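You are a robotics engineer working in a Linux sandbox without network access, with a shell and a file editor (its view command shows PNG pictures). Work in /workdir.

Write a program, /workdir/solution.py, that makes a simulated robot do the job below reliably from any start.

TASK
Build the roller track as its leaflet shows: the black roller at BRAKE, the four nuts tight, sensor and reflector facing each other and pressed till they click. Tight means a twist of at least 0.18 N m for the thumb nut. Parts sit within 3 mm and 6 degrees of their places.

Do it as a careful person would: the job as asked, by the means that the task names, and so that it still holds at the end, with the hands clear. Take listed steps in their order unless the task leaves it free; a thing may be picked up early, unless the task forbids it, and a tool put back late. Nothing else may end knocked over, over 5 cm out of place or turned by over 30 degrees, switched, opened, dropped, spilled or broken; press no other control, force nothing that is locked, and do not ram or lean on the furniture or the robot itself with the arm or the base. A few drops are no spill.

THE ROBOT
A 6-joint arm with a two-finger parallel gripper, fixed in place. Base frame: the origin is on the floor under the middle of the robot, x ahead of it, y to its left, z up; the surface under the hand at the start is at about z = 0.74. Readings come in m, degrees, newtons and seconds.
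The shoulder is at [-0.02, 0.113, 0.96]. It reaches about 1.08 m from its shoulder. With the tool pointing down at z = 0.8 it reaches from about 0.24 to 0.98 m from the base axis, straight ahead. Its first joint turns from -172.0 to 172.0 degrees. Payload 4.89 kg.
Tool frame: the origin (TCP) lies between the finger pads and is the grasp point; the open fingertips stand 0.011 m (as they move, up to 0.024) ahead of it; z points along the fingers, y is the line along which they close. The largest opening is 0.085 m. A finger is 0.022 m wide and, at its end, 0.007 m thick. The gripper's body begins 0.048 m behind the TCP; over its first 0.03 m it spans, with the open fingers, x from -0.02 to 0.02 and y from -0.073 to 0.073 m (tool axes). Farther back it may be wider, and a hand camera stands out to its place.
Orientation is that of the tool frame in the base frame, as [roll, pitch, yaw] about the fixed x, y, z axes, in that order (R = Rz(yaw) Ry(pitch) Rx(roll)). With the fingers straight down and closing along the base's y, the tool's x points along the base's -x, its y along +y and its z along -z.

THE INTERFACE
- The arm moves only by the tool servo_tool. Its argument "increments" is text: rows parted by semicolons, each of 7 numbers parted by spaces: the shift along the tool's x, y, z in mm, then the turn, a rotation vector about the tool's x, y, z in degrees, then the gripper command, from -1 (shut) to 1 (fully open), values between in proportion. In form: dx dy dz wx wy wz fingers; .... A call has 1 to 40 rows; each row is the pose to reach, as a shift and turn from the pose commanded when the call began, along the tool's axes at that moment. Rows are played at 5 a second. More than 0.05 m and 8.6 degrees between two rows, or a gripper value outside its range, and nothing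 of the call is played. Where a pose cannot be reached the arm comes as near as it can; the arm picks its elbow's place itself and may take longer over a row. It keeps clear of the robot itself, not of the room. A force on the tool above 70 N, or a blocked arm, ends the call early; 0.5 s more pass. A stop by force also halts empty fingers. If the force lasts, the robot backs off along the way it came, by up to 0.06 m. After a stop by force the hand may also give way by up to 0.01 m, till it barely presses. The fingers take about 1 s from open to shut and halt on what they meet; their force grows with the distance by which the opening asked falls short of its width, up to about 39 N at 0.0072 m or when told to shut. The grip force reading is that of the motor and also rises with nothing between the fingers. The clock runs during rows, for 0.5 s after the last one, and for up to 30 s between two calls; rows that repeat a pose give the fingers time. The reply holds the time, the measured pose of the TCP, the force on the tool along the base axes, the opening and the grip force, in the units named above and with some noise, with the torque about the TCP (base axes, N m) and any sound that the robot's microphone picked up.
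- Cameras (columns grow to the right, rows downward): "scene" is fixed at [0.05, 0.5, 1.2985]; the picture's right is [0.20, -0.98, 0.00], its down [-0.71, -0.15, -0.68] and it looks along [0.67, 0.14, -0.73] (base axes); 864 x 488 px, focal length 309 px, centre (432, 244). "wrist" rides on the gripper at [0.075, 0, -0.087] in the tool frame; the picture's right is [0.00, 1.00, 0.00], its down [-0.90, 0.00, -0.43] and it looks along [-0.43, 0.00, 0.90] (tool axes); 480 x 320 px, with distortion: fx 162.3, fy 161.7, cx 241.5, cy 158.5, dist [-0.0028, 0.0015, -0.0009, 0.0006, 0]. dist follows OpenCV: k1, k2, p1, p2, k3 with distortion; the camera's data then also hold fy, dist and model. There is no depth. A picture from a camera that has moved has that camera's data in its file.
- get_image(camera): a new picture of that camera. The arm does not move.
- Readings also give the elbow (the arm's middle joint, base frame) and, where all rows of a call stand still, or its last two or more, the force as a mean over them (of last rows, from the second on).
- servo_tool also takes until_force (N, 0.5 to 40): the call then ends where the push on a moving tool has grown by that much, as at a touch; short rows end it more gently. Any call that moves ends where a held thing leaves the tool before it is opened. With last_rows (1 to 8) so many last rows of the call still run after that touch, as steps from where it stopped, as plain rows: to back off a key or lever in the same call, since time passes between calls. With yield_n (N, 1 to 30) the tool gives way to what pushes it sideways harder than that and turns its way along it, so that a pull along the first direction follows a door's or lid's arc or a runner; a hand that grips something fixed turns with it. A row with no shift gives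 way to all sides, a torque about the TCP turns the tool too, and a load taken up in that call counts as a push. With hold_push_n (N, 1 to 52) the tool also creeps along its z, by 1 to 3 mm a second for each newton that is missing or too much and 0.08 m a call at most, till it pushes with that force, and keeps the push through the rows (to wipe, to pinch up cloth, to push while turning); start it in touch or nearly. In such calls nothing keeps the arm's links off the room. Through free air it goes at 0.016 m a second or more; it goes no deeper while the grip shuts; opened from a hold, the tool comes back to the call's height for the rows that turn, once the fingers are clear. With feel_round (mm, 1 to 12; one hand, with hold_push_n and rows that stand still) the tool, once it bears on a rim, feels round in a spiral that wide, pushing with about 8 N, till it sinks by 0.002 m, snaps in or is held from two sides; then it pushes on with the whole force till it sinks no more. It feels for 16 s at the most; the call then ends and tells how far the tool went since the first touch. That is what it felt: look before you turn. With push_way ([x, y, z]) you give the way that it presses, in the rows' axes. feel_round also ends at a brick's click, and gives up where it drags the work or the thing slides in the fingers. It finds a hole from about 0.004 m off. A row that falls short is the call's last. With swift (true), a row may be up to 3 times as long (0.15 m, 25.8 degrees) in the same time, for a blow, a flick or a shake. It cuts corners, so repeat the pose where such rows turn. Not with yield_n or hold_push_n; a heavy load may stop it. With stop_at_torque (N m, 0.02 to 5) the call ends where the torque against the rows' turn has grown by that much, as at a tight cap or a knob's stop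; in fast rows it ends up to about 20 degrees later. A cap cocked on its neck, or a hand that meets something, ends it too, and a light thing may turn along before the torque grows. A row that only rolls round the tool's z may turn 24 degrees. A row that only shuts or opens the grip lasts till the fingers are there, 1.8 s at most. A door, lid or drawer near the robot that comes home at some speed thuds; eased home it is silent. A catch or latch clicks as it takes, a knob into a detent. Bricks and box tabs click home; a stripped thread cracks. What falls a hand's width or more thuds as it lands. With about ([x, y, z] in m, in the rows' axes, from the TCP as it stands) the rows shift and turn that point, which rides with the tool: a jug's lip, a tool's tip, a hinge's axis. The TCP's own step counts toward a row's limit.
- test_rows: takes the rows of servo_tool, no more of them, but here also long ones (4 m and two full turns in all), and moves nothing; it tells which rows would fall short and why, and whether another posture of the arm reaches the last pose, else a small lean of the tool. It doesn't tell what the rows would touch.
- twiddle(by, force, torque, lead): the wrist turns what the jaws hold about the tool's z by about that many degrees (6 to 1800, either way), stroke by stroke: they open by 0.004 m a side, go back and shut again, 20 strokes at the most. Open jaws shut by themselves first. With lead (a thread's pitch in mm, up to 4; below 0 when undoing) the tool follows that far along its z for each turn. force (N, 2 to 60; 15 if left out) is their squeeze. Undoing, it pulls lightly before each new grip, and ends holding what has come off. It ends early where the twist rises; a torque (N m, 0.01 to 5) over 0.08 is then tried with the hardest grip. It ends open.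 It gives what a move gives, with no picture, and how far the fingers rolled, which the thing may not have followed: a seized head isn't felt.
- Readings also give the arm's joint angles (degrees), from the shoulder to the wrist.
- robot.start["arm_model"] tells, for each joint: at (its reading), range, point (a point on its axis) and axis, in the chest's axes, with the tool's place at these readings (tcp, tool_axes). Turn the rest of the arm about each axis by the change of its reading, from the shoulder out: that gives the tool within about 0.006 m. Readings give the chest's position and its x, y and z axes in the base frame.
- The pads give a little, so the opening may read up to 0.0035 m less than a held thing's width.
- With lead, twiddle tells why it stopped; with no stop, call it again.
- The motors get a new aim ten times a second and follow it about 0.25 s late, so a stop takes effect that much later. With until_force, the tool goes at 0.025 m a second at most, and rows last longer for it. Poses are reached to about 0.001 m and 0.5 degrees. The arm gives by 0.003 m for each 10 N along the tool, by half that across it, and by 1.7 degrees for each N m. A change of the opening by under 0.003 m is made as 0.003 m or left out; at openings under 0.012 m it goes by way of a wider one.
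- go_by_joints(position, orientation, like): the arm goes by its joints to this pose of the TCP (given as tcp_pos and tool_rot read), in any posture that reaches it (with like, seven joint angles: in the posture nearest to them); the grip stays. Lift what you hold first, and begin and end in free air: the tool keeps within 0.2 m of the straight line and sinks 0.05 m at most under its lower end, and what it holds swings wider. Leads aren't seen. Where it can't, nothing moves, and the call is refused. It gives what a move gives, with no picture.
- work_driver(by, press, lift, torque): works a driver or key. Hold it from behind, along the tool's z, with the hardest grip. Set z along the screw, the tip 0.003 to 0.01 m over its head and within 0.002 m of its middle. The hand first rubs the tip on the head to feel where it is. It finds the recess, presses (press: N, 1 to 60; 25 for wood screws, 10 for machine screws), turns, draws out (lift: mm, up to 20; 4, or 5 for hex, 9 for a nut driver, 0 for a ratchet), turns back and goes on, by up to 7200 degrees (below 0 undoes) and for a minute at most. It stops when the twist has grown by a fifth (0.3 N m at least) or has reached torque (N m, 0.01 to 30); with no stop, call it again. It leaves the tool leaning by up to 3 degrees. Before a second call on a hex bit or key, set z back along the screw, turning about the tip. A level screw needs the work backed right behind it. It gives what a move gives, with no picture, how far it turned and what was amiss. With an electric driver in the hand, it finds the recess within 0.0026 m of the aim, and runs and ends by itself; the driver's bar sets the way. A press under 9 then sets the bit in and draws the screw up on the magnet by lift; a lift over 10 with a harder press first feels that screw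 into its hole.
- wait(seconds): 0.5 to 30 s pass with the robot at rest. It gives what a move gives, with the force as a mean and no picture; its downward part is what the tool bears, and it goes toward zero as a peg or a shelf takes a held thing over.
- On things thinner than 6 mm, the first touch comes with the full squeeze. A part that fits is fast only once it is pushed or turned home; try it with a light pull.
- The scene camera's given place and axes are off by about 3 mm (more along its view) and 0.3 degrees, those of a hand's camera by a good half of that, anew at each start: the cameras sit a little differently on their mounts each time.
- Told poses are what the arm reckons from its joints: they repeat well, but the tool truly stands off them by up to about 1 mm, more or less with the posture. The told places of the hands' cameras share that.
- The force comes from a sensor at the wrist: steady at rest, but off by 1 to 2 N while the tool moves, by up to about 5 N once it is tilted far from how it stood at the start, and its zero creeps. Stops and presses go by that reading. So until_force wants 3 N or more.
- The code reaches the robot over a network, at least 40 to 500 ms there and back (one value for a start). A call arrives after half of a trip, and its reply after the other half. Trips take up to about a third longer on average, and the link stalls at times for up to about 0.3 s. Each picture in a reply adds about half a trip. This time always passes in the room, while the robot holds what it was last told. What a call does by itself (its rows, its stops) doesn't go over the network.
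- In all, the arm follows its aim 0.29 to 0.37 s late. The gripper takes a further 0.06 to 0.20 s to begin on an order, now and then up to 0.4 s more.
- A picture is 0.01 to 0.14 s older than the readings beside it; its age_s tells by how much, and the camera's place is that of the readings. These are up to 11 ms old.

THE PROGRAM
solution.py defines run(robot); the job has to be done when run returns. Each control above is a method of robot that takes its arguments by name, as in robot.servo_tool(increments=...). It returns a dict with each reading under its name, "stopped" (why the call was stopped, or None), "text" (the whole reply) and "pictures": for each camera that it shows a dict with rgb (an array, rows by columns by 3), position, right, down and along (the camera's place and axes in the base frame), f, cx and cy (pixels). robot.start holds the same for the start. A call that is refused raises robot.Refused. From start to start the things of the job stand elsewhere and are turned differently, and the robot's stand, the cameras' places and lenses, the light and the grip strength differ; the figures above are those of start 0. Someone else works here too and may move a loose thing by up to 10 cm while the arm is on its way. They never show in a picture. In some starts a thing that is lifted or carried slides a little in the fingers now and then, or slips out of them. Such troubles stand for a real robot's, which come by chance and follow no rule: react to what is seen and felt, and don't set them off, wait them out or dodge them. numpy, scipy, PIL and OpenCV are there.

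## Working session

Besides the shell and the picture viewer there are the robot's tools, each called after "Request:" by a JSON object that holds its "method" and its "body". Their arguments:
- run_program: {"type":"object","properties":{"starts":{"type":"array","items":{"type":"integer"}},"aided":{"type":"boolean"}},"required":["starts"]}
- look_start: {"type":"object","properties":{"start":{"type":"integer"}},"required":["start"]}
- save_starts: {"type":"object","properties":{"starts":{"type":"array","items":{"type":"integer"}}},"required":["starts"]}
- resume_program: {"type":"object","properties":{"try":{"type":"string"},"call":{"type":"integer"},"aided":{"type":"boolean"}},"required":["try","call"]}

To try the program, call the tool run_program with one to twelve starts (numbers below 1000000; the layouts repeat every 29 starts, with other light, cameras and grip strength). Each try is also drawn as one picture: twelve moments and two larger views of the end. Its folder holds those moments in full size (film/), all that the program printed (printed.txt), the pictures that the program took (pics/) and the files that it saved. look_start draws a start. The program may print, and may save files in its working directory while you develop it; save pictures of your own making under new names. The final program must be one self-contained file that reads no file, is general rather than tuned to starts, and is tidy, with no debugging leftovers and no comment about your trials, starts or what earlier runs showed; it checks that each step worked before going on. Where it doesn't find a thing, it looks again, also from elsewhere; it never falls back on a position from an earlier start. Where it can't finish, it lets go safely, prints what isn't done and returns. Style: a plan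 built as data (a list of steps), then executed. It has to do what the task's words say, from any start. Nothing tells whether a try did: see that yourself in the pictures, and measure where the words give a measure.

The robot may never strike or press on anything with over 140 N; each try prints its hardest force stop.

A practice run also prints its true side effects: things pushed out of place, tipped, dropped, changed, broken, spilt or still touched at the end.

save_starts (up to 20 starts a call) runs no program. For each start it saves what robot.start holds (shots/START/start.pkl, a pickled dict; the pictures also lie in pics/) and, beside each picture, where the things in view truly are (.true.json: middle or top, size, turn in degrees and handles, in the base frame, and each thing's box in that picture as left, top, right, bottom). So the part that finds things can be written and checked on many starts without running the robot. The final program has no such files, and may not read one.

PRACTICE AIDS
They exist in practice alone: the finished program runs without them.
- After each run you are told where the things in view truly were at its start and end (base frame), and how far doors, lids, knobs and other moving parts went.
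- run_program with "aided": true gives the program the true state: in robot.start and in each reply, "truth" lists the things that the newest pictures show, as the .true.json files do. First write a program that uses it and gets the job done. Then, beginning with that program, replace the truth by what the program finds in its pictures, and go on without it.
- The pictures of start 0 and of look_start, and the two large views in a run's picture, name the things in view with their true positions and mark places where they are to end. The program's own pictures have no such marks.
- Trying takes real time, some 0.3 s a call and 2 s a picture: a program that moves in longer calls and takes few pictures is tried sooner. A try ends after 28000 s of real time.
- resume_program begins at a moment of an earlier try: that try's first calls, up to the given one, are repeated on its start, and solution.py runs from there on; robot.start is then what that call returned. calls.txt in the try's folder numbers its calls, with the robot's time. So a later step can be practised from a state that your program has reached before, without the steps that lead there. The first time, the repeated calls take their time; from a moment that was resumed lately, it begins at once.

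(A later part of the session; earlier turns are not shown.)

```bash
cd /workdir; cat src/e_bench.py
```

```text
# ---------------------------------------------------------------------------------------------
# What stands where
# ---------------------------------------------------------------------------------------------

class Bench:
    """The frame, the parts on and round it, and the part in the hand, as last seen."""

    def __init__(self, arm):
        self.arm, self.mount, self.table = arm, Pose(), TABLE_HEIGHT
        self.camera = arm.pose.inv * View(arm.robot.start["pictures"]["wrist"]).told
        self.frame = None
        self.front = None       # the frame's first pose, with its y pointing away from the robot
        self.loose, self.fixtures = [], []
        self.mounted = {}       # seat: pose in the frame's axes
        self.held = None        # its pose is in the tool's axes
        self.grasp = None       # how it was meant to be held

    def picture(self):
        view = View(self.arm.robot.get_image(camera="wrist")["pictures"]["wrist"], self.mount)
        view.tool = view.told * self.camera.inv
        view.mask_hand(view.tool, self.arm.width, 7 if self.front is None else 3)
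        return view

    def facing(self, target, azimuth, distance, tilt=0):
        """The tool's pose that has the target in the middle of the picture."""
        R = down(azimuth) @ turn(Y, tilt)
        return Pose(target - R @ self.camera(distance * Z), R)

    def toward_robot(self):
        return heading(-self.front.R[:, 1])

    def on_frame(self, but=None):
        return [Thing(seat.kind, self.frame * pose) for seat, pose in self.mounted.items() if seat is not but]

    def in_hand(self, view):
        return [Thing(self.held.kind, view.tool * self.held.pose)] if self.held else []

    def cradled(self, thing):
        return thing.kind in ROLLERS and thing.pose.p[2] > self.table + 15 + CRADLE_HEIGHT / 2

    def cradle_under(self, thing):
        return [other for other in self.fixtures
                if other.kind is CRADLE and np.linalg.norm(other.pose.p - thing.pose.p) < 25]

    def obstacles(self, but=None):
        left_out = [but, *self.cradle_under(but)] if but else []
        things = [Thing(TRACK, self.frame)] + self.on_frame() + self.loose + self.fixtures
        if but and self.cradled(but):
            things.append(Thing(CRADLE_FLOOR, but.pose))
        return [thing for thing in things if thing not in left_out]

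    def clearance(self, tool, opening, obstacles):
        """How near the hand and the wrist come to an obstacle; the fingertips may all but touch the table."""
        hand, joint = hand_shape(round(opening)), self.arm.wrist(tool.p, tool.R[:, 2])[0]
        if tool(hand.skeleton)[:, 2].min() < self.table + 1.8:
            return 0.0
        least = joint[:, 2].min() - self.table - 65
        for thing in obstacles:
            shape = thing.kind.shape
            least = min(least, shape.gap(thing.pose, hand, tool), shape.distance(thing.pose.inv(joint)) - 65)
        return least

    def measure_frame(self, view):
        """Follows the frame, which can slide; tells whether it was found."""
        close_fitting = [Thing(seat.kind, pose) for seat, pose in self.mounted.items() if seat.kind not in ROLLERS]
        others = [thing for thing in self.on_frame() if thing.kind in ROLLERS] + self.in_hand(view)
        guesses = [self.frame * Pose((x, y, 0)) for x, y in product((0, -4, 4), repeat=2)]
        pose, agreement = best_fit(view, TRACK, guesses, (5, 5, 0.1, 0.02, 0.02, 0.5), 0.7,
                                   others=others, attached=close_fitting)
        if agreement > 0.52:
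            self.frame = Pose([*pose.p[:2], self.table], turn(Z, heading(pose.R[:, 0])))
        self.agreement = agreement  #D
        return agreement > 0.52

    def shows(self, view, seat, place):
        """Whether the picture has the seat's part at this place in the frame's axes."""
        kind, place = seat.kind, self.frame * place
        others = [Thing(TRACK, self.frame)] + self.on_frame(but=seat)
        pose, agreement, _ = fit([view], kind.shape, place, (2, 2, 2, 1, 1, 1), place, others=others)
        off = np.abs(((place + -Z).inv * pose).six)     # it can sit too high, but not too low
        log("  shows", round(agreement, 2), round(colour_share(view, kind, pose), 2), fmt((place.inv * pose).six))  #D
        return agreement > 0.5 and colour_share(view, kind, pose) > 0.5 and np.all(off < (3, 3, 1 + seat.entry / 4.5, 4, 4, 4))

    def measure_held(self, view):
        """Measures how the part sits in the fingers, where it can slide and tip; tells whether it was found."""
        kind, pads = self.held.kind, view.tool * Pose(15 * Z)
        slips = sorted(product(range(-25, 26, 5), (0, -9, 9, -18, 18) if kind.play[4] else (0,)),
                       key=lambda slip: abs(slip[0]) + abs(slip[1]) / 2)
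        guesses = [(view.tool * self.grasp.tool.inv).moved((x, 0, 0, 0, tip, 0), pads) for x, tip in slips]
        # Of a part held aslant for turning over, only the cross edges show.
        clarity, directions = (kind.clarity, 1.6) if self.grasp in kind.grasps else (0.75 * kind.clarity, 0.9)
        pose, agreement = best_fit(view, kind, guesses, kind.play, clarity, about=pads, directions=directions)
        self.held.pose = view.tool.inv * pose
        self.share, self.fitted = colour_share(view, kind, pose), agreement  #D
        if kind.faces and self.grasp in kind.grasps:
            meant, *flipped = [evidence(view, kind, pose * Pose(R=turn(axis, 180))) for axis in (0 * Z, X, Y, Z)]
            if meant < max(flipped):
                return False
        return agreement > clarity - 0.27

    def follow(self, thing, view, covering, whole):
        """Measures a loose part anew, or forgets it if it is gone. A distant view counts for less."""
        kind, distance = thing.kind, np.linalg.norm(thing.pose.p - view.eye.p)
        others = covering + [other for other in self.loose
                             if other is not thing and np.linalg.norm(other.pose.p - thing.pose.p) < 90]
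        size = np.ptp(kind.shape.corners[0], axis=0)
        slides = sorted(range(-36, 37, 6), key=abs)
        guesses = [thing.pose * Pose(s * (size == size.max())) for s in slides if abs(s) < 0.13 * size.max()]
        if kind in ROLLERS and distance < 220 and abs(thing.pose.inv(view.eye.p)[0]) < 30:
            # From right over a roller it shows whether it lies in its cradle or on the table.
            sight, rise = thing.pose.p - view.eye.p, -CRADLE_HEIGHT if self.cradled(thing) else CRADLE_HEIGHT
            guesses += [guess + sight * rise / sight[2] for guess in guesses]
        pose, agreement = best_fit(view, kind, guesses, ON_TABLE, 0.9, others)
        near = distance < 220 or distance / whole < 1.3 * thing.seen_from
        if colour_share(view, kind, pose, others) < 0.25 or (near and agreement < 0.45):
            self.loose.remove(thing)
        elif near:
            thing.pose, thing.seen_from, thing.score = pose, distance / whole, agreement

    def observe(self):
        """Takes a picture and brings what is known of the loose parts up to date."""
        view = self.picture()
        covering = [Thing(TRACK, self.frame)] + self.on_frame() + self.in_hand(view)
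        hidden = view.cover([thing.pose(c) for thing in covering for c in thing.kind.shape.corners], 2)
        for thing in list(self.loose):
            whole = visible(view, view.free & ~hidden, thing.kind, thing.pose)
            if whole > 0.5 and angle(thing.pose.p - view.eye.p, -Z) < 55:
                self.follow(thing, view, covering, whole)
        for kind in KINDS:
            hidden |= view.cover([thing.pose(c) for thing in self.loose for c in thing.kind.shape.corners], 2)
            self.loose += [thing for thing in detect(view, kind, self.table, hidden) if self.plausible(thing)]
        return view

    def plausible(self, thing):
        """Whether a find lies at arm's length, before the leaflet, and where nothing else does."""
        x, y, _ = self.front.inv(thing.pose.p)
        return (np.hypot(*(thing.pose.p - self.arm.shoulder)[:2]) < 1150 and y < (130 if abs(x) < 215 else 260)
                and all(np.linalg.norm(thing.pose.p - other.pose.p) > 14 for other in self.loose))
```

```bash
cd /workdir; cat src/f_job.py
```

```text
# ---------------------------------------------------------------------------------------------
# Building
# ---------------------------------------------------------------------------------------------

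RETRIES = 5


@dataclass(eq=False)
class Seat:
    kind: Kind
    pose: Pose          # in the frame's axes
    entry: float        # how far above its seat the part first meets the frame
    catch: float = 0.0  # how far above its seat it rests till it is fastened


class Builder:
    HOVER = 70

    def __init__(self, robot):
        self.arm = Arm(robot)
        self.bench = Bench(self.arm)
        self.outlooks = cycle((swing, y, distance) for swing in (0, 45, -45)
                              for y, distance in ((-70, 420), (-250, 340), (50, 340)))
        self.taken_at = None    # the tool's pose where it took the held part
        self.begun = None       # the seat for which a part was last taken
        self.awkward = []       # places where a part couldn't be got at
        self.balked = []        # the tool's poses at grasps that came to nothing

    # Getting about

    def travel(self, goal):
        """Up, across and down. Wide turns are made away from the leaflet."""
        arm, bench = self.arm, self.bench
        change = np.linalg.norm((arm.pose.inv * goal).six.reshape(2, 3), axis=1)
        stops = []
        if np.hypot(*(goal.p - arm.pose.p)[:2]) > 25 or change[1] > 20:
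            hang = FINGERTIP + (0 if bench.held is None else 22)
            stops = [pose + max(bench.table + 118 + hang - pose.p[2], 0) * Z for pose in (arm.pose, goal)]
            if change[1] > 35:
                stops[1:1] = [pose + bench.front.R[:, 1] * min(-40 - bench.front.inv(pose.p)[1], 0) for pose in stops]
        arm.move(*stops, goal)

    def look_at(self, target, distance, azimuth=None, tilt=0):
        """Goes where the target shows in the middle of the picture, as far as the arm reaches."""
        azimuth = heading(self.arm.shoulder - target) if azimuth is None else azimuth
        pose = self.arm.drawn_in(self.bench.facing(target, azimuth, distance, tilt))
        while self.bench.clearance(pose, self.arm.opening, self.bench.obstacles()) < 20:
            pose = self.arm.drawn_in(pose + 15 * Z)
        self.travel(pose)

    # The frame

    def find_frame(self):
        arm, bench = self.arm, self.bench
        foot, ahead = np.r_[arm.shoulder[:2], bench.table], heading(arm.pose.p - arm.shoulder)
        for swing in (0, 40, 0, -40, -80, -20, 30, 80):
            target = foot + turn(Z, ahead + swing) @ (720, 0, 0)
            for _ in range(2):
                arm.move(bench.facing(target, heading(foot - target), 520, 8))
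                view = bench.picture()
                guess = frame_guess(view, bench.table)
                if guess is None:
                    break
                target = guess.p
            else:
                parts = [Thing(seat.kind, place) for seat, place in bench.mounted.items()]
                fits = [fit([view], FRAME, guess * half, ON_TABLE, reaches=(5, 4, 3, 3, 2, 2), attached=parts)
                        for half in spins(Z, (0, 180))]
                pose, agreement, _ = max(fits, key=lambda found: found[1])
                if agreement > 0.65:
                    bench.frame = pose
                    if bench.front is None:
                        bench.front = pose * Pose(R=turn(Z, 0 if pose.R[:, 1] @ (pose.p - foot) > 0 else 180))
                        bench.fixtures.append(Thing(LEAFLET, bench.front))
                    return
        raise Trouble("the frame isn't to be seen")

    def calibrate(self):
        """Looks at the frame from several sides, which shows how the camera sits on the hand."""
        bench, views = self.bench, []
        for swing, distance, tilt in ((0, 400, 20), (-85, 250, 0), (-35, 230, -15), (35, 240, 22), (85, 250, 0)):
            self.look_at(bench.front((0, -15, 45)), distance, bench.toward_robot() + swing, tilt)
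            views.append(bench.picture())
            views[-1].mask_hand(views[-1].tool, self.arm.width, 8)
        pose, agreement, mount = fit(views, FRAME, bench.frame, (9, 9, 0.2, 0.04, 0.04, 3), mount=bench.mount,
                                     reaches=(6, 5, 4, 3, 2, 2, 1.5, 1.5))
        if agreement < 0.7:
            raise Trouble("the pictures of the frame don't agree")
        bench.mount, bench.table = mount, pose.p[2]
        bench.frame = Pose(pose.p, turn(Z, heading(pose.R[:, 0])))

    def survey(self):
        """Looks over the table, each time from elsewhere."""
        swing, y, distance = next(self.outlooks)
        for x in (-330, 0, 330):
            self.look_at(self.bench.front((x, y, 0)), distance, self.bench.toward_robot() + swing, 10)
            self.bench.observe()

    def draw_frame_near(self):
        """Slides the frame toward the robot if a stud or peg is out of the upright hand's reach."""
        arm, bench = self.arm, self.bench
        inward = unit((arm.shoulder - bench.frame.p) * (1, 1, 0))
        farthest = [(x, y, STUD_TOP + 45) for x, y in STUDS] + [(PEG_X, y, PEG_TOP + 60) for y in (-PEG_Y, PEG_Y)]
        excess = max(arm.posture(Pose(p, down(0)))[0] for p in bench.frame(farthest)) - arm.STRETCH
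        if excess < -6:
            return
        bar = Pose(bench.frame((0, 0, 33)), down(bench.toward_robot()))
        arm.opening = 45
        self.travel(bar + 90 * Z)
        if arm.touch(bar, step=5):
            raise Trouble("the hand met something over the frame's middle bar")
        arm.fingers(0)
        if abs(arm.width - 21) > 4:
            raise Trouble("the fingers missed the frame's middle bar")
        pull = min(excess + 10, 44)
        arm.through(arm.pose + (pull + 3) * inward, arm.pose + pull * inward, step=3)
        bench.frame = bench.frame + (arm.pose.p - bar.p) * (1, 1, 0)
        self.let_go(45)
        self.look_at(bench.frame((0, 0, 45)), 260)
        if not bench.measure_frame(bench.picture()):
            raise Trouble("the frame isn't where it was drawn")

    # Finding a part

    def setbacks(self, thing):
        return sum(np.linalg.norm(thing.pose.p - place) < 20 for place in self.awkward)

    def effort(self, thing):
        """Near and clear finds go first, but before them a roller that takes a leaning hand and so a roomy slot."""
        remote = thing.kind is BLUE_ROLLER and self.arm.posture(Pose(thing.pose.p, down(0)))[0] > self.arm.STRETCH + 35
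        distance = 0 if remote else np.linalg.norm(thing.pose.p - self.bench.frame.p)
        return 1000 * self.setbacks(thing) + distance - 400 * thing.score

    def look_anew(self, thing):
        """Forgets what lies round a part that can't be got at, and looks there again."""
        bench = self.bench
        self.awkward.append(thing.pose.p)
        self.look_at(thing.pose.p, 210, bench.toward_robot() + 35 * (len(self.awkward) % 3 - 1))
        for known in (bench.loose, bench.fixtures):
            known[:] = [other for other in known
                        if other.kind is LEAFLET or np.linalg.norm(other.pose.p - thing.pose.p) > 80]
        bench.observe()

    def find(self, kind):
        """A loose part of this kind, seen from near by."""
        bench = self.bench
        for _ in range(7):
            known = [thing for thing in bench.loose if thing.kind is kind]
            if not known:
                self.survey()
                continue
            thing = min(known, key=self.effort)
            if len(kind.rests) > 1 and not thing.sure:
                self.study(thing)
            if thing in bench.loose:
                return thing
        raise Trouble(f"no {kind.name} is to be seen")

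    def study(self, thing):
        """Looks at a part from several sides till it is clear how it lies."""
        arm, bench, views, spots = self.arm, self.bench, [], []
        lengthwise = heading(thing.pose.R[:, 2 if abs(thing.pose.R[2, 2]) < 0.5 else 0])
        outward = heading(thing.pose.p - arm.shoulder)
        sides = [lengthwise + swing for swing in (35, 215, -35, 145) if abs(wrap(lengthwise + swing - outward)) > 32]
        arm.opening = 70
        if thing.seen_from > 260:
            bench.loose.remove(thing)
        for azimuth in sides:
            self.look_at(thing.pose.p, 185, azimuth, -18)
            views.append(bench.observe())
            if thing not in bench.loose:
                return
            spots.append([*thing.pose.p[:2], bench.table])
            if len(views) > 1:
                best, second = attitudes(views, thing, np.mean(spots, 0))
                if best.score > second.score + 35:
                    break
        thing.pose, thing.sure = best.pose, True

    def stations(self, kind):
        """The ways in which a part can lie on a patch of bare table before the frame."""
        bench = self.bench
        self.look_at(bench.front((0, -200, 0)), 380, bench.toward_robot(), 15)
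        view = bench.observe()
        spots = bench.front([(x, y, 0) for x, y in product(range(-260, 261, 20), range(-300, -130, 20))])

        def merit(spot):
            room = min(thing.kind.shape.distance(thing.pose.inv([spot + 20 * Z])) for thing in bench.obstacles())
            return 600 * bareness(view, spot) + room - 0.1 * np.linalg.norm(spot - bench.front((0, -220, 0)))

        spot = np.r_[max(spots, key=merit)[:2], bench.table]
        return [Pose(spot, turn(Z, yaw)) * rest for rest in kind.rests for yaw in range(0, 360, 30)]

    def slide_clear(self, thing):
        """Slides a hemmed-in part to where it has more room, under the shut fingertips."""
        arm, bench, shape = self.arm, self.bench, thing.kind.shape
        self.look_at(thing.pose.p, 260, bench.toward_robot())
        view, obstacles = bench.observe(), bench.obstacles(but=thing)

        def room(shift):
            return min(shape.gap(thing.pose + shift, other.kind.shape, other.pose) for other in obstacles)

        shifts = [turn(Z, way) @ (length, 0, 0) for way, length in product(range(0, 360, 30), (20, 35, 50))]
        shifts = [shift for shift in shifts if min(room(shift / 2), room(shift)) > min(room(0) - 1, 3)]
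        if thing not in bench.loose or not shifts:
            return
        shift = max(shifts, key=lambda s: min(room(s), 50) + 80 * bareness(view, np.r_[thing.pose.p[:2], bench.table] + s))
        top = np.r_[thing.pose.p[:2], thing.pose(shape.skeleton)[:, 2].max() + FINGERTIP]
        costs = {tool: max(self.hold_cost(tool + s, 0, obstacles) for s in (0, shift))
                 for tool in [Pose(top, down(azimuth)) for azimuth in range(0, 360, 15)]}
        tool = min(costs, key=costs.get)
        if costs[tool] == np.inf:
            return
        arm.opening = 0
        self.travel(tool + 40 * Z)
        if arm.touch(tool + 8 * Z, step=4) or not arm.touch(tool + -7 * Z, force=4, step=1):
            raise Trouble(f"the fingertips don't find the top of the {thing.kind.name}")
        arm.through(arm.pose + shift, step=2.5, hold_push_n=8)
        arm.move(arm.pose + 10 * Z, arm.pose + self.HOVER * Z, step=10)

    # Choosing grasps

    def hold_cost(self, tool, opening, obstacles):
        """How tight and awkward it is to come and go with the tool in this pose."""
        poses = [tool * Pose(-back * Z) for back in (0, 22, self.HOVER)]
        balks = sum(np.abs((tool.inv * pose).six).max() < 5 for pose in self.balked)
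        if balks > 1 or not self.arm.reaches(tool + 15 * Z, *poses[:2], spare=5):
            return np.inf
        room = min(self.bench.clearance(pose, opening, obstacles) for pose in poses)
        return np.inf if room < 0.5 else 60 * balks + 4 * max(4 - room, 0) + abs(self.arm.posture(tool)[1] - 20) / 30

    def route(self, thing, seat, stations=()):
        """The cheapest way to the seat, as (pose, grasp) for each taking and each putting. If no
        grasp fits both ends, the part is put down at stations on the way."""
        kind, obstacles = thing.kind, self.bench.obstacles(but=thing)
        seats = [self.bench.frame * seat.pose * symmetry for symmetry in kind.symmetries]
        grasps = kind.grasps + (kind.turning if stations else [])
        queue, done, order = [], set(), count()

        def offer(cost, chain, poses, grasps):
            for pose, grasp in product(poses, grasps):
                lean = angle(pose.R @ grasp.tool.R[:, 2], -Z)
                if lean < 58:
                    heappush(queue, (cost + grasp.cost + lean * lean / 150, next(order), False, chain + [(pose, grasp)]))

        offer(0, [], [thing.pose * symmetry for symmetry in kind.symmetries], grasps)
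        while queue:
            cost, _, checked, chain = heappop(queue)
            (pose, grasp), holding = chain[-1], len(chain) % 2
            state = id(grasp if holding else pose)
            if state in done or cost == np.inf:
                continue
            if not checked:
                opening = min(grasp.width + (RELEASE if pose in seats else 2 * kind.margin), 85)
                heappush(queue, (cost + self.hold_cost(pose * grasp.tool, opening, obstacles), next(order), True, chain))
                continue
            done.add(state)
            if pose in seats:
                return chain
            if holding:
                offer(cost, chain, seats if grasp in kind.grasps else [], [grasp])
                offer(cost + 40, chain, stations, [grasp])
            else:
                offer(cost, chain, [pose], grasps)
        return None

    # Taking and putting

    def take(self, thing, pose, grasp):
        """Picks the part up, if it is still there; tells whether it was."""
        arm, bench, name = self.arm, self.bench, thing.kind.name
        relative = thing.pose.inv * pose * grasp.tool
        arm.opening = min(grasp.width + 2 * thing.kind.margin, 85)
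        for _ in range(3):
            aim = thing.pose * relative
            self.travel(aim * Pose(-self.HOVER * Z))
            bench.observe()
            if thing not in bench.loose:
                self.balked.append(aim)
                return False
            if np.abs((aim.inv * thing.pose * relative).six).max() < 6:
                break
        aim = thing.pose * relative
        if not arm.reaches(aim):
            return False
        arm.move(aim * Pose(-45 * Z), step=10)
        if arm.touch(aim * Pose(-12 * Z), step=4) or arm.touch(aim):
            self.awkward.append(thing.pose.p)
            self.balked.append(aim)
            raise Trouble(f"the fingers met something at the {name}")
        arm.fingers(0)
        bench.loose.remove(thing)
        if not -7 < arm.width - grasp.width < 3:
            arm.fingers(max(grasp.width, arm.width) + 2 * thing.kind.margin)
            raise Trouble(f"the fingers missed the {name}")
        bench.held, bench.grasp, self.taken_at = Thing(thing.kind, grasp.tool.inv), grasp, aim
        if bench.cradled(thing) and not bench.cradle_under(thing):
            bench.fixtures.append(Thing(CRADLE, thing.pose))
        arm.move(aim + 20 * Z, aim * Pose(-30 * Z) + 20 * Z, step=8)
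        self.look_in_hand()
        return True

    def look_in_hand(self):
        bench = self.bench
        view = bench.picture()
        if not bench.measure_held(view):
            raise Trouble(f"the {bench.held.kind.name} sits badly in the fingers")
        return view

    def hover(self, place, height):
        """Brings the held part over a place in the frame's axes, and returns the tool's pose there."""
        bench = self.bench
        for _ in range(4):
            aim = bench.frame * place * bench.held.pose.inv
            self.travel(aim + height * Z)
            if not bench.measure_frame(self.look_in_hand()):
                raise Trouble("the frame isn't where it was")
            better = bench.frame * place * bench.held.pose.inv
            if not self.arm.reaches(better + -8 * Z):
                raise Trouble(f"the {bench.held.kind.name} has slid too far in the fingers")
            if np.abs((aim.inv * better).six).max() < 2.5:
                break
        return better

    def let_go(self, opening):
        arm = self.arm
        arm.fingers(opening)
        self.bench.held = None
        arm.move(arm.pose * Pose(-25 * Z), arm.pose * Pose(-self.HOVER * Z), step=10)

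    def put_down(self, pose):
        """Sets the held part down on the table."""
        arm, bench, kind = self.arm, self.bench, self.bench.held.kind
        self.travel(pose * bench.held.pose.inv + 25 * Z)
        self.look_in_hand()
        aim = pose * bench.held.pose.inv
        arm.move(aim + 12 * Z, step=5)
        arm.touch(aim + -8 * Z, force=4, step=1)
        self.let_go(arm.width + 2 * kind.margin)
        bench.loose.append(Thing(kind, pose, score=2.0, seen_from=250))     # so that it is the next one taken

    def insert(self, seat, place):
        """Lowers the held part into its seat. Where it sticks, it is lifted and measured anew."""
        arm = self.arm
        for attempt in range(3):
            aim = self.hover(place, seat.entry + 16)
            rest = aim.p[2] + seat.catch
            for height in (9, 5.5, 3):
                arm.move(aim + (seat.entry + height) * Z, step=3)
            arm.sink(aim + (seat.catch - 2.5) * Z)
            stuck_at = np.inf
            while rest + 3 < arm.pose.p[2] < stuck_at - 3 and (attempt or seat.kind not in ROLLERS):
                stuck_at = arm.pose.p[2]
                arm.feel_round()
                arm.sink(arm.pose + (rest - 2.5 - arm.pose.p[2]) * Z)
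            if arm.pose.p[2] < rest + 3:
                return
            arm.move(arm.pose + (aim.p[2] + seat.entry + 16 - arm.pose.p[2]) * Z, step=3)
        raise Trouble(f"the {seat.kind.name} doesn't go home")

    # The steps of the leaflet

    def check(self, seat, lift=0.0, glance=True):
        """Whether the part is in its seat, or so far above it. A glance needs no move."""
        bench, place = self.bench, seat.pose + lift * Z
        bench.mounted[seat] = place
        for swing in (None, 0, 60) if glance else (0, 60):
            if swing is not None:
                self.arm.opening = 85
                self.look_at(bench.frame(place.p), 210, bench.toward_robot() + swing)
            view = bench.picture()
            if bench.measure_frame(view) and bench.shows(view, seat, place):
                return True
        del bench.mounted[seat]
        return False

    def fetch(self, seat):
        """Gets a part into the hand, held as its seat needs it. Returns its place in the frame's axes."""
        for _ in range(8):
            thing = self.find(seat.kind)
            chain = self.route(thing, seat) or self.route(thing, seat, self.stations(seat.kind))
            if chain is None:
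                if self.setbacks(thing) and thing.kind not in ROLLERS:
                    self.slide_clear(thing)
                self.look_anew(thing)
            elif self.take(thing, *chain[0]):
                if len(chain) == 2:
                    return self.bench.frame.inv * chain[1][0]
                self.put_down(chain[1][0])
        raise Trouble(f"the {seat.kind.name} can't be got at")

    def mount(self, seat):
        arm = self.arm
        if self.begun is seat and self.check(seat, seat.catch, glance=False):
            return
        place = self.fetch(seat)
        self.begun, arm.snapped = seat, False
        self.insert(seat, place)
        if seat.kind is NUT:
            arm.twiddle(420)
        self.let_go(arm.width + RELEASE)
        if not self.check(seat, seat.catch):
            raise Trouble(f"the {seat.kind.name} isn't in its seat")

    def come_down(self, seat, opening, height):
        """Lowers the empty hand over a seat till its fingertips are at this height or touch."""
        arm, bench = self.arm, self.bench
        place = Pose([*seat.pose.p[:2], height + FINGERTIP], bench.frame.R.T @ down(bench.toward_robot()))
        self.travel(bench.frame * place + 50 * Z)
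        if not bench.measure_frame(bench.picture()):
            raise Trouble("the frame isn't where it was")
        arm.fingers(opening)
        for above in (24, 18):
            arm.move(bench.frame * place + above * Z, step=8)
        return arm.touch(bench.frame * place, step=1.5)

    def tighten(self, seat):
        arm = self.arm
        if self.come_down(seat, 38, RAIL_TOP + 3.5):
            raise Trouble("the fingers met something at the nut")
        for _ in range(6):
            stopped = arm.twiddle(1800)
            if stopped:
                break
        self.let_go(44)
        if "torque asked" not in (stopped or ""):
            raise Trouble(stopped or "the nut doesn't get tight")
        if not self.check(seat):
            raise Trouble("the nut is tight, but not down on the rail")

    def press(self, seat):
        """Presses on the part's top with shut fingers, harder and harder till it clicks."""
        arm = self.arm
        if not self.come_down(seat, 0, seat.pose.p[2] + 18):
            raise Trouble(f"the fingers don't find the {seat.kind.name}")
        touched, free, depth = arm.pose, arm.reply["force"][2], 0
        while not arm.snapped and arm.reply["force"][2] - free < 45 and depth < 20:
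            arm.play([arm.pose + -shift * Z for shift in (0.7, 1.4, 2, 2)])
            depth += 2
        arm.play([arm.pose + shift * Z for shift in np.linspace(0, depth + 4, 5)])
        arm.move(touched + 8 * Z, step=4)
        self.let_go(40)
        if not arm.snapped:
            raise Trouble(f"the {seat.kind.name} doesn't click")
        if not self.check(seat):
            raise Trouble(f"the {seat.kind.name} isn't down on its bracket")

    def withdraw(self):
        self.arm.opening = 85
        self.look_at(self.bench.front((0, -60, 45)), 380, self.bench.toward_robot())

    # When something goes wrong

    def back_off(self):
        """Gets the hand clear and empty; a held part goes back to where it lay."""
        arm, bench = self.arm, self.bench
        arm.play([arm.pose])
        if arm.width < 5:
            bench.held = None
        if bench.held:
            arm.move(arm.pose + 50 * Z, step=8)
            self.travel(self.taken_at + 35 * Z)
            arm.touch(self.taken_at, force=4, step=1.5)
            self.let_go(arm.width + 2 * bench.held.kind.margin)
        else:
            self.let_go(max(arm.opening, arm.width + RELEASE))

    def recover(self):
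        """Backs off, and looks what has become of the parts and the frame."""
        arm, bench = self.arm, self.bench
        self.back_off()
        if bench.front is None:
            return
        arm.opening = 85
        self.look_at(np.r_[arm.pose.p[:2], bench.table], 330)
        bench.observe()
        self.look_at(bench.frame((0, 0, 45)), 330, bench.toward_robot())
        if not bench.measure_frame(bench.picture()):
            self.find_frame()


def plan():
    """The steps in the leaflet's order: a name, what does it, and at which seat."""
    steps = [("find the frame", Builder.find_frame), ("calibrate the camera", Builder.calibrate),
             ("find the parts", Builder.survey), ("bring the frame within reach", Builder.draw_frame_near)]
    for i, x in enumerate(SLOTS):
        name, kind = (f"blue roller {i}", BLUE_ROLLER) if i else ("black roller at BRAKE", BLACK_ROLLER)
        steps.append((f"lay in the {name}", Builder.mount, Seat(kind, Pose((x, 0, 46.7)), 17)))
    for i, y in enumerate((60, -60), 1):
        steps.append((f"put on guide rail {i}", Builder.mount, Seat(RAIL, Pose((-8, y, 68)), 28)))
    for i, (x, y) in enumerate(STUDS, 1):
        seat = Seat(NUT, Pose((x, y, RAIL_TOP + 7.4)), 12, catch=6)
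        steps += [(f"start thumb nut {i}", Builder.mount, seat), (f"tighten thumb nut {i}", Builder.tighten, seat)]
    steps.append(("put on the end stop", Builder.mount, Seat(END_STOP, Pose((PIN_X, 0, 62)), 20)))
    for kind, y, yaw in ((REFLECTOR, PEG_Y, 180), (SENSOR, -PEG_Y, 0)):
        seat = Seat(kind, Pose((PEG_X, y, 82), turn(Z, yaw)), 14, catch=1.3)
        steps += [(f"put on the {kind.name}", Builder.mount, seat), (f"click the {kind.name} home", Builder.press, seat)]
    return steps + [("clear the hand", Builder.withdraw)]


def run(robot):
    builder, steps = Builder(robot), plan()

    def works(name, *actions):
        try:
            for action, *arguments in actions:
                action(builder, *arguments)
        except (Trouble, robot.Refused) as trouble:
            print(f"{name}: {trouble}"[:80])
            return False
        return True

    for i, (name, *action) in enumerate(steps):
        log("==", name)  #D
        if not (works(name, action) or any(works(name, [Builder.recover], action) for _ in range(RETRIES))):
            works("let go", [Builder.back_off])
            print("Not done:", ", ".join(step[0] for step in steps[i:])[:60])
            return
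    print("The roller track is built.")
```

```bash
cd /workdir/dev; python3 build.py; cat build.py; cat ../src/z_debug.py; cat h_dropr.py; cat lib.py | head -80
```

```text
1568 lines
import glob,sys
A=sys.argv[1:]; final=A==['final']; hook=[a[1:] for a in A if a[0]=='@']; A=[a for a in A if a[0]!='@']
s=''.join(open(f).read() for f in sorted(glob.glob('/workdir/src/[a-y]_*.py')))
if final: s=''.join(l for l in s.splitlines(True) if not l.rstrip().endswith('#D')).rstrip()+'\n'
else:
    s+=open('/workdir/src/z_debug.py').read()
    if A: s=s.replace('ONLY = None','ONLY = '+repr(A))
    if hook: s=s.replace('HOOK = None','HOOK = '+repr(''.join(open(f'/workdir/dev/h_{h}.py').read() for h in hook)))
compile(s,'solution.py','exec'); open('/workdir/solution.py','w').write(s); print(len(s.splitlines()),'lines')


# ---- debug ----
import time, pickle, traceback, functools
np.set_printoptions(precision=2, suppress=True, linewidth=200)
LOG = open("log.txt", "a", buffering=1)
DBG = dict(calls=0, view=None, depth=0)
def log(*a): print(*a, file=LOG)
def fmt(v): return "[" + " ".join(f"{x:.2f}" for x in np.ravel(v)) + "]"
class Spy:
    def __init__(s, r): s.r = r; s.start = r.start; s.Refused = r.Refused
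    def __getattr__(s, n):
        def call(**k):
            DBG["calls"] += 1
            d = getattr(s.r, n)(**k)
            if n != "get_image":
                b = DBG["b"].bench; F = b.frame or Pose()
                extra = [l for l in d["text"].split("\n") if l.split(":")[0] not in ("clock", "tcp_pos", "tool_rot", "force", "ft_torque", "grip_width", "grasp_force", "joint angles", "elbow", "chest position", "chest axes", "mean force") and not l.startswith("joints allow")]
                log(f"   #{DBG['calls']} t{d['clock']:.0f} {n[:5]}", {a: v for a, v in k.items() if a != "increments"} or "", k.get("increments", "").count(";") + 1, "p", fmt(F.inv(1000 * np.array(d["tcp_pos"]))), "F", np.round(F.R.T @ d["force"], 1), "w", round(1000 * d["grip_width"], 1), "|".join(extra).replace("the force on the tool changed by as much as was asked; the commanded pose now lies on the row's line, as far along as the tool got","touch"))
                DBG["t"] = d["clock"]
            else: DBG["truth"] = d.get("truth"); DBG["pic"] = d["pictures"]["wrist"]
            return d
        return call
def flush_view():
    v = DBG["view"]
    if v is None: return
    DBG["view"] = None; b = DBG["b"].bench
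    th = ([Thing(TRACK, b.frame)] + b.on_frame() if b.frame else []) + b.loose + b.in_hand(v)
    pickle.dump(dict(pic=v.pic, truth=v.truth, mount=b.mount.six, table=b.table, tool=v.tool.six, width=v.width, held=b.held is not None, things=[(t.kind.name, t.pose.six) for t in th]), open(f"v{v.n:03d}.pkl", "wb"))
def wrapm(cls, name, after=None, before=None):
    f = getattr(cls, name)
    @functools.wraps(f)
    def g(self, *a, **k):
        if before: before(self, *a, **k)
        t = time.process_time(); r = f(self, *a, **k); DBG["dt"] = time.process_time() - t
        if after: after(self, r, *a, **k)
        return r
    setattr(cls, name, g)
def _pic(b, v): v.n = DBG["calls"]; v.width = b.arm.width; v.pic = DBG['pic']; v.truth = DBG['truth']; DBG["view"] = v; log(f"   #{v.n} picture")
wrapm(Bench, "picture", _pic, lambda b: flush_view())
wrapm(Arm, "play", None, lambda *a, **k: flush_view())
wrapm(Arm, "through", lambda s, r, *g, **k: log("        err", fmt((g[-1].inv * s.pose).six)))
wrapm(Bench, "measure_frame", lambda b, r, v: log("  frame", round(b.agreement, 2), fmt(b.frame.six[[0, 1, 5]])))
wrapm(Bench, "measure_held", lambda b, r, v: log("  held", round(b.fitted, 2), round(b.share, 2), fmt(np.r_[b.held.pose.p - DBG["h"].p, Pose(R=b.held.pose.R @ DBG["h"].R.T).six[3:]])), lambda b, v: DBG.update(h=b.grasp.tool.inv))
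def _obs(b, v):
    desc = lambda t: f"{t.kind.name}{np.round(b.front.inv(t.pose.p)).astype(int)}{t.score:.2f}{tuple(float(x) for x in getattr(t, 'dbg', ()))}"
    log(f"  observe {DBG['dt']:.1f}s", len(b.loose), "new:", *[desc(t) for t in b.loose if t not in DBG["l"]], "gone:", *[desc(t) for t in DBG["l"] if t not in b.loose])
wrapm(Bench, "observe", _obs, lambda b: DBG.update(l=list(b.loose)))
wrapm(Builder, "calibrate", lambda s, r: log(" mount", fmt(s.bench.mount.six), "table", round(s.bench.table, 2), fmt(s.bench.frame.six)))
wrapm(Builder, "route", lambda s, r, thing, *a: log(f" route {DBG['dt']:.1f}s", thing.kind.name, np.round(s.bench.front.inv(thing.pose.p)), r and [(round(angle((p * g.tool).R[:, 2], -Z)), round(s.arm.posture(p * g.tool)[1]), g.cost) for p, g in r]))
for _n in ("mount", "take", "insert", "put_down", "study", "survey", "draw_frame_near", "stations", "look_anew", "slide_clear", "check", "recover", "tighten", "press", "find_frame"):
    wrapm(Builder, _n, None, lambda s, *a, _n=_n, **k: log(" " + _n, *[x.kind.name for x in a if isinstance(x, Seat)]))
wrapm(Builder, "__init__", lambda s, r, robot: DBG.update(b=s))
_att = attitudes
def attitudes(*a):
    r = _att(*a); log("  attitudes", [(round(t.score), np.round(t.pose.R[2]).astype(int).tolist()) for t in r[:4]]); return r
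_ti = Trouble.__init__
def _tinit(s, *a): _ti(s, *a); log("!! TROUBLE", *a)
Trouble.__init__ = _tinit
HOOK = None
if HOOK: exec(HOOK)
ONLY = None
if ONLY:
    _plan = plan
    def plan(): return [s for s in _plan() if len(s) < 3 or any(o in s[0] for o in ONLY)]
_run = run
def run(robot):
    try: _run(Spy(robot))
    except Exception: log(traceback.format_exc()); print(traceback.format_exc()[-600:])
    flush_view(); log("END", DBG.get("t"), DBG["calls"], time.process_time())
# fetch a roller, drop it on the way, and go on
def drop_test(self, seat, frac, height):
    arm, bench = self.arm, self.bench
    place = self.fetch(seat); p0 = arm.pose
    goal = bench.frame * place * bench.held.pose.inv
    p = p0.p + frac * (goal.p - p0.p); p[2] = bench.table + height
    self.travel(Pose(p, p0.R))
    arm.opening = arm.width + 6
    arm.play([arm.pose] * 6); bench.held = None
    self.recover()
    p[2] = bench.table
    log("DROP", DBG["calls"], [(np.round(bench.front.inv(1000 * np.array(x["centre"]))), x["tilt"]) for x in DBG["truth"] if "roller" in x["name"]])
    for t in bench.loose:
        if t.kind is seat.kind and np.linalg.norm(t.pose.p - p) < 100: t.score = 3
_plan0 = plan
def plan():
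    P = _plan0(); out = P[:4]
    for s, (frac, height) in zip(P[4:11], [(0.25, 70), (0.1, 90), (0.3, 160), (0.15, 160), (0.4, 160), (0.2, 120), (0.3, 60)]):
        out += [("drop", drop_test, s[2], frac, height), s]
    return out
import glob,pickle,json,time,sys,os
os.environ['OPENBLAS_NUM_THREADS']='1'
from PIL import Image
exec(''.join(open(f).read() for f in sorted(glob.glob('/workdir/src/[a-y]_*.py'))))
np.set_printoptions(precision=2,suppress=True,linewidth=170)
def load(f):
    if f.endswith('.png'):
        p=json.load(open(f[:-4]+'.json')); p['rgb']=np.array(Image.open(f).convert('RGB')); return p
    d=pickle.load(open(f,'rb')); return d['pictures']['wrist']
def toolof(d): return Pose(1000*np.array(d['tcp_pos']),Rotation.from_euler('xyz',d['tool_rot'],degrees=True).as_matrix())
_d=pickle.load(open('/workdir/shots/0/start.pkl','rb')); M0=toolof(_d).inv*View(_d['pictures']['wrist']).told
def wv(f,mount=Pose(),w=85,grow=4):
    v=View(load(f),mount); v.tool=v.told*M0.inv; v.mask_hand(v.tool,w,grow); return v
PAL=dict(table=(120,110,60),grey=(110,120,140),white=(255,255,255),dark=(0,0,0),blue=(0,0,255),red=(255,0,0),orange=(255,130,0),yellow=(255,255,0))
def classes(v):
    im=np.full(v.rgb.shape,(200,0,200),np.uint8)
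    for k,c in PAL.items(): im[v.colours[k]]=c
    im[~v.free]//=2; im[~v.free,1]+=60
    return im
def draw(v,items,sc=2,im=None):
    im=cv2.resize(v.rgb.clip(0,255).astype(np.uint8) if im is None else im,None,fx=sc,fy=sc,interpolation=cv2.INTER_CUBIC)
    for shape,pose in items:
        e=pose.inv(v.eye.p); P,_=shape.edges(e); P=P[~shape.hides(e,P)]
        for p in np.rint((v.project(pose(P))+.5)*sc-.5).astype(int):
            if 0<=p[0]<im.shape[1] and 0<=p[1]<im.shape[0]: im[p[1],p[0]]=(0,255,0)
    return im
def sheet(ims,cols,name='c'):
    H=max(i.shape[0] for i in ims);W=max(i.shape[1] for i in ims)
    ims=[np.pad(i,((0,H-i.shape[0]),(0,W-i.shape[1]),(0,0))) for i in ims]
    while len(ims)%cols: ims.append(ims[0]*0)
    Image.fromarray(np.vstack([np.hstack(ims[i:i+cols]) for i in range(0,len(ims),cols)])).save(f'/workdir/dev/{name}.png')
ALL={k.name:k for k in KINDS+[TRACK]}
def rundir(r): return sorted(glob.glob(f'/workdir/runs/{r}'))[-1] if '_' in r else sorted(glob.glob(f'/workdir/runs/*_start{r}'))[-1]
def rv(r,n):
    r=rundir(r); d=pickle.load(open(f'{r}/v{n:03d}.pkl','rb'))
    v=View(d.get('pic') or load(sorted(glob.glob(f'{r}/pics/*wrist.png'))[1+sorted(glob.glob(f'{r}/v*.pkl')).index(f'{r}/v{n:03d}.pkl')]),Pose.of(d['mount'])); v.tool=Pose.of(d['tool']); v.mask_hand(v.tool,d['width'],3)
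    v.things=[Thing(ALL[k],Pose.of(p)) for k,p in d['things']]; v.table=d['table']; v.truth=d.get('truth'); v.held=d['held']; v.width=d['width']; return v
def overlay(v,sc,things=None,im=None):
    things=v.things if things is None else things
    im=cv2.resize(v.rgb.clip(0,255).astype(np.uint8) if im is None else im,None,fx=sc,fy=sc,interpolation=cv2.INTER_CUBIC)
    for t in things:
        e=t.pose.inv(v.eye.p); P,_=t.kind.shape.edges(e); P=t.pose(P[~t.kind.shape.hides(e,P)])
        P=P[v.at(v.free,P)]
        for o in things:
            if o is not t and len(P): P=P[~o.kind.shape.hides(o.pose.inv(v.eye.p),o.pose.inv(P))]
        for p in np.rint((v.project(P)+.5)*sc-.5).astype(int):
            if 0<=p[0]<im.shape[1] and 0<=p[1]<im.shape[0]: im[p[1],p[0]]=(0,255,0) if t.kind is TRACK else (0,255,255)
    return im
```

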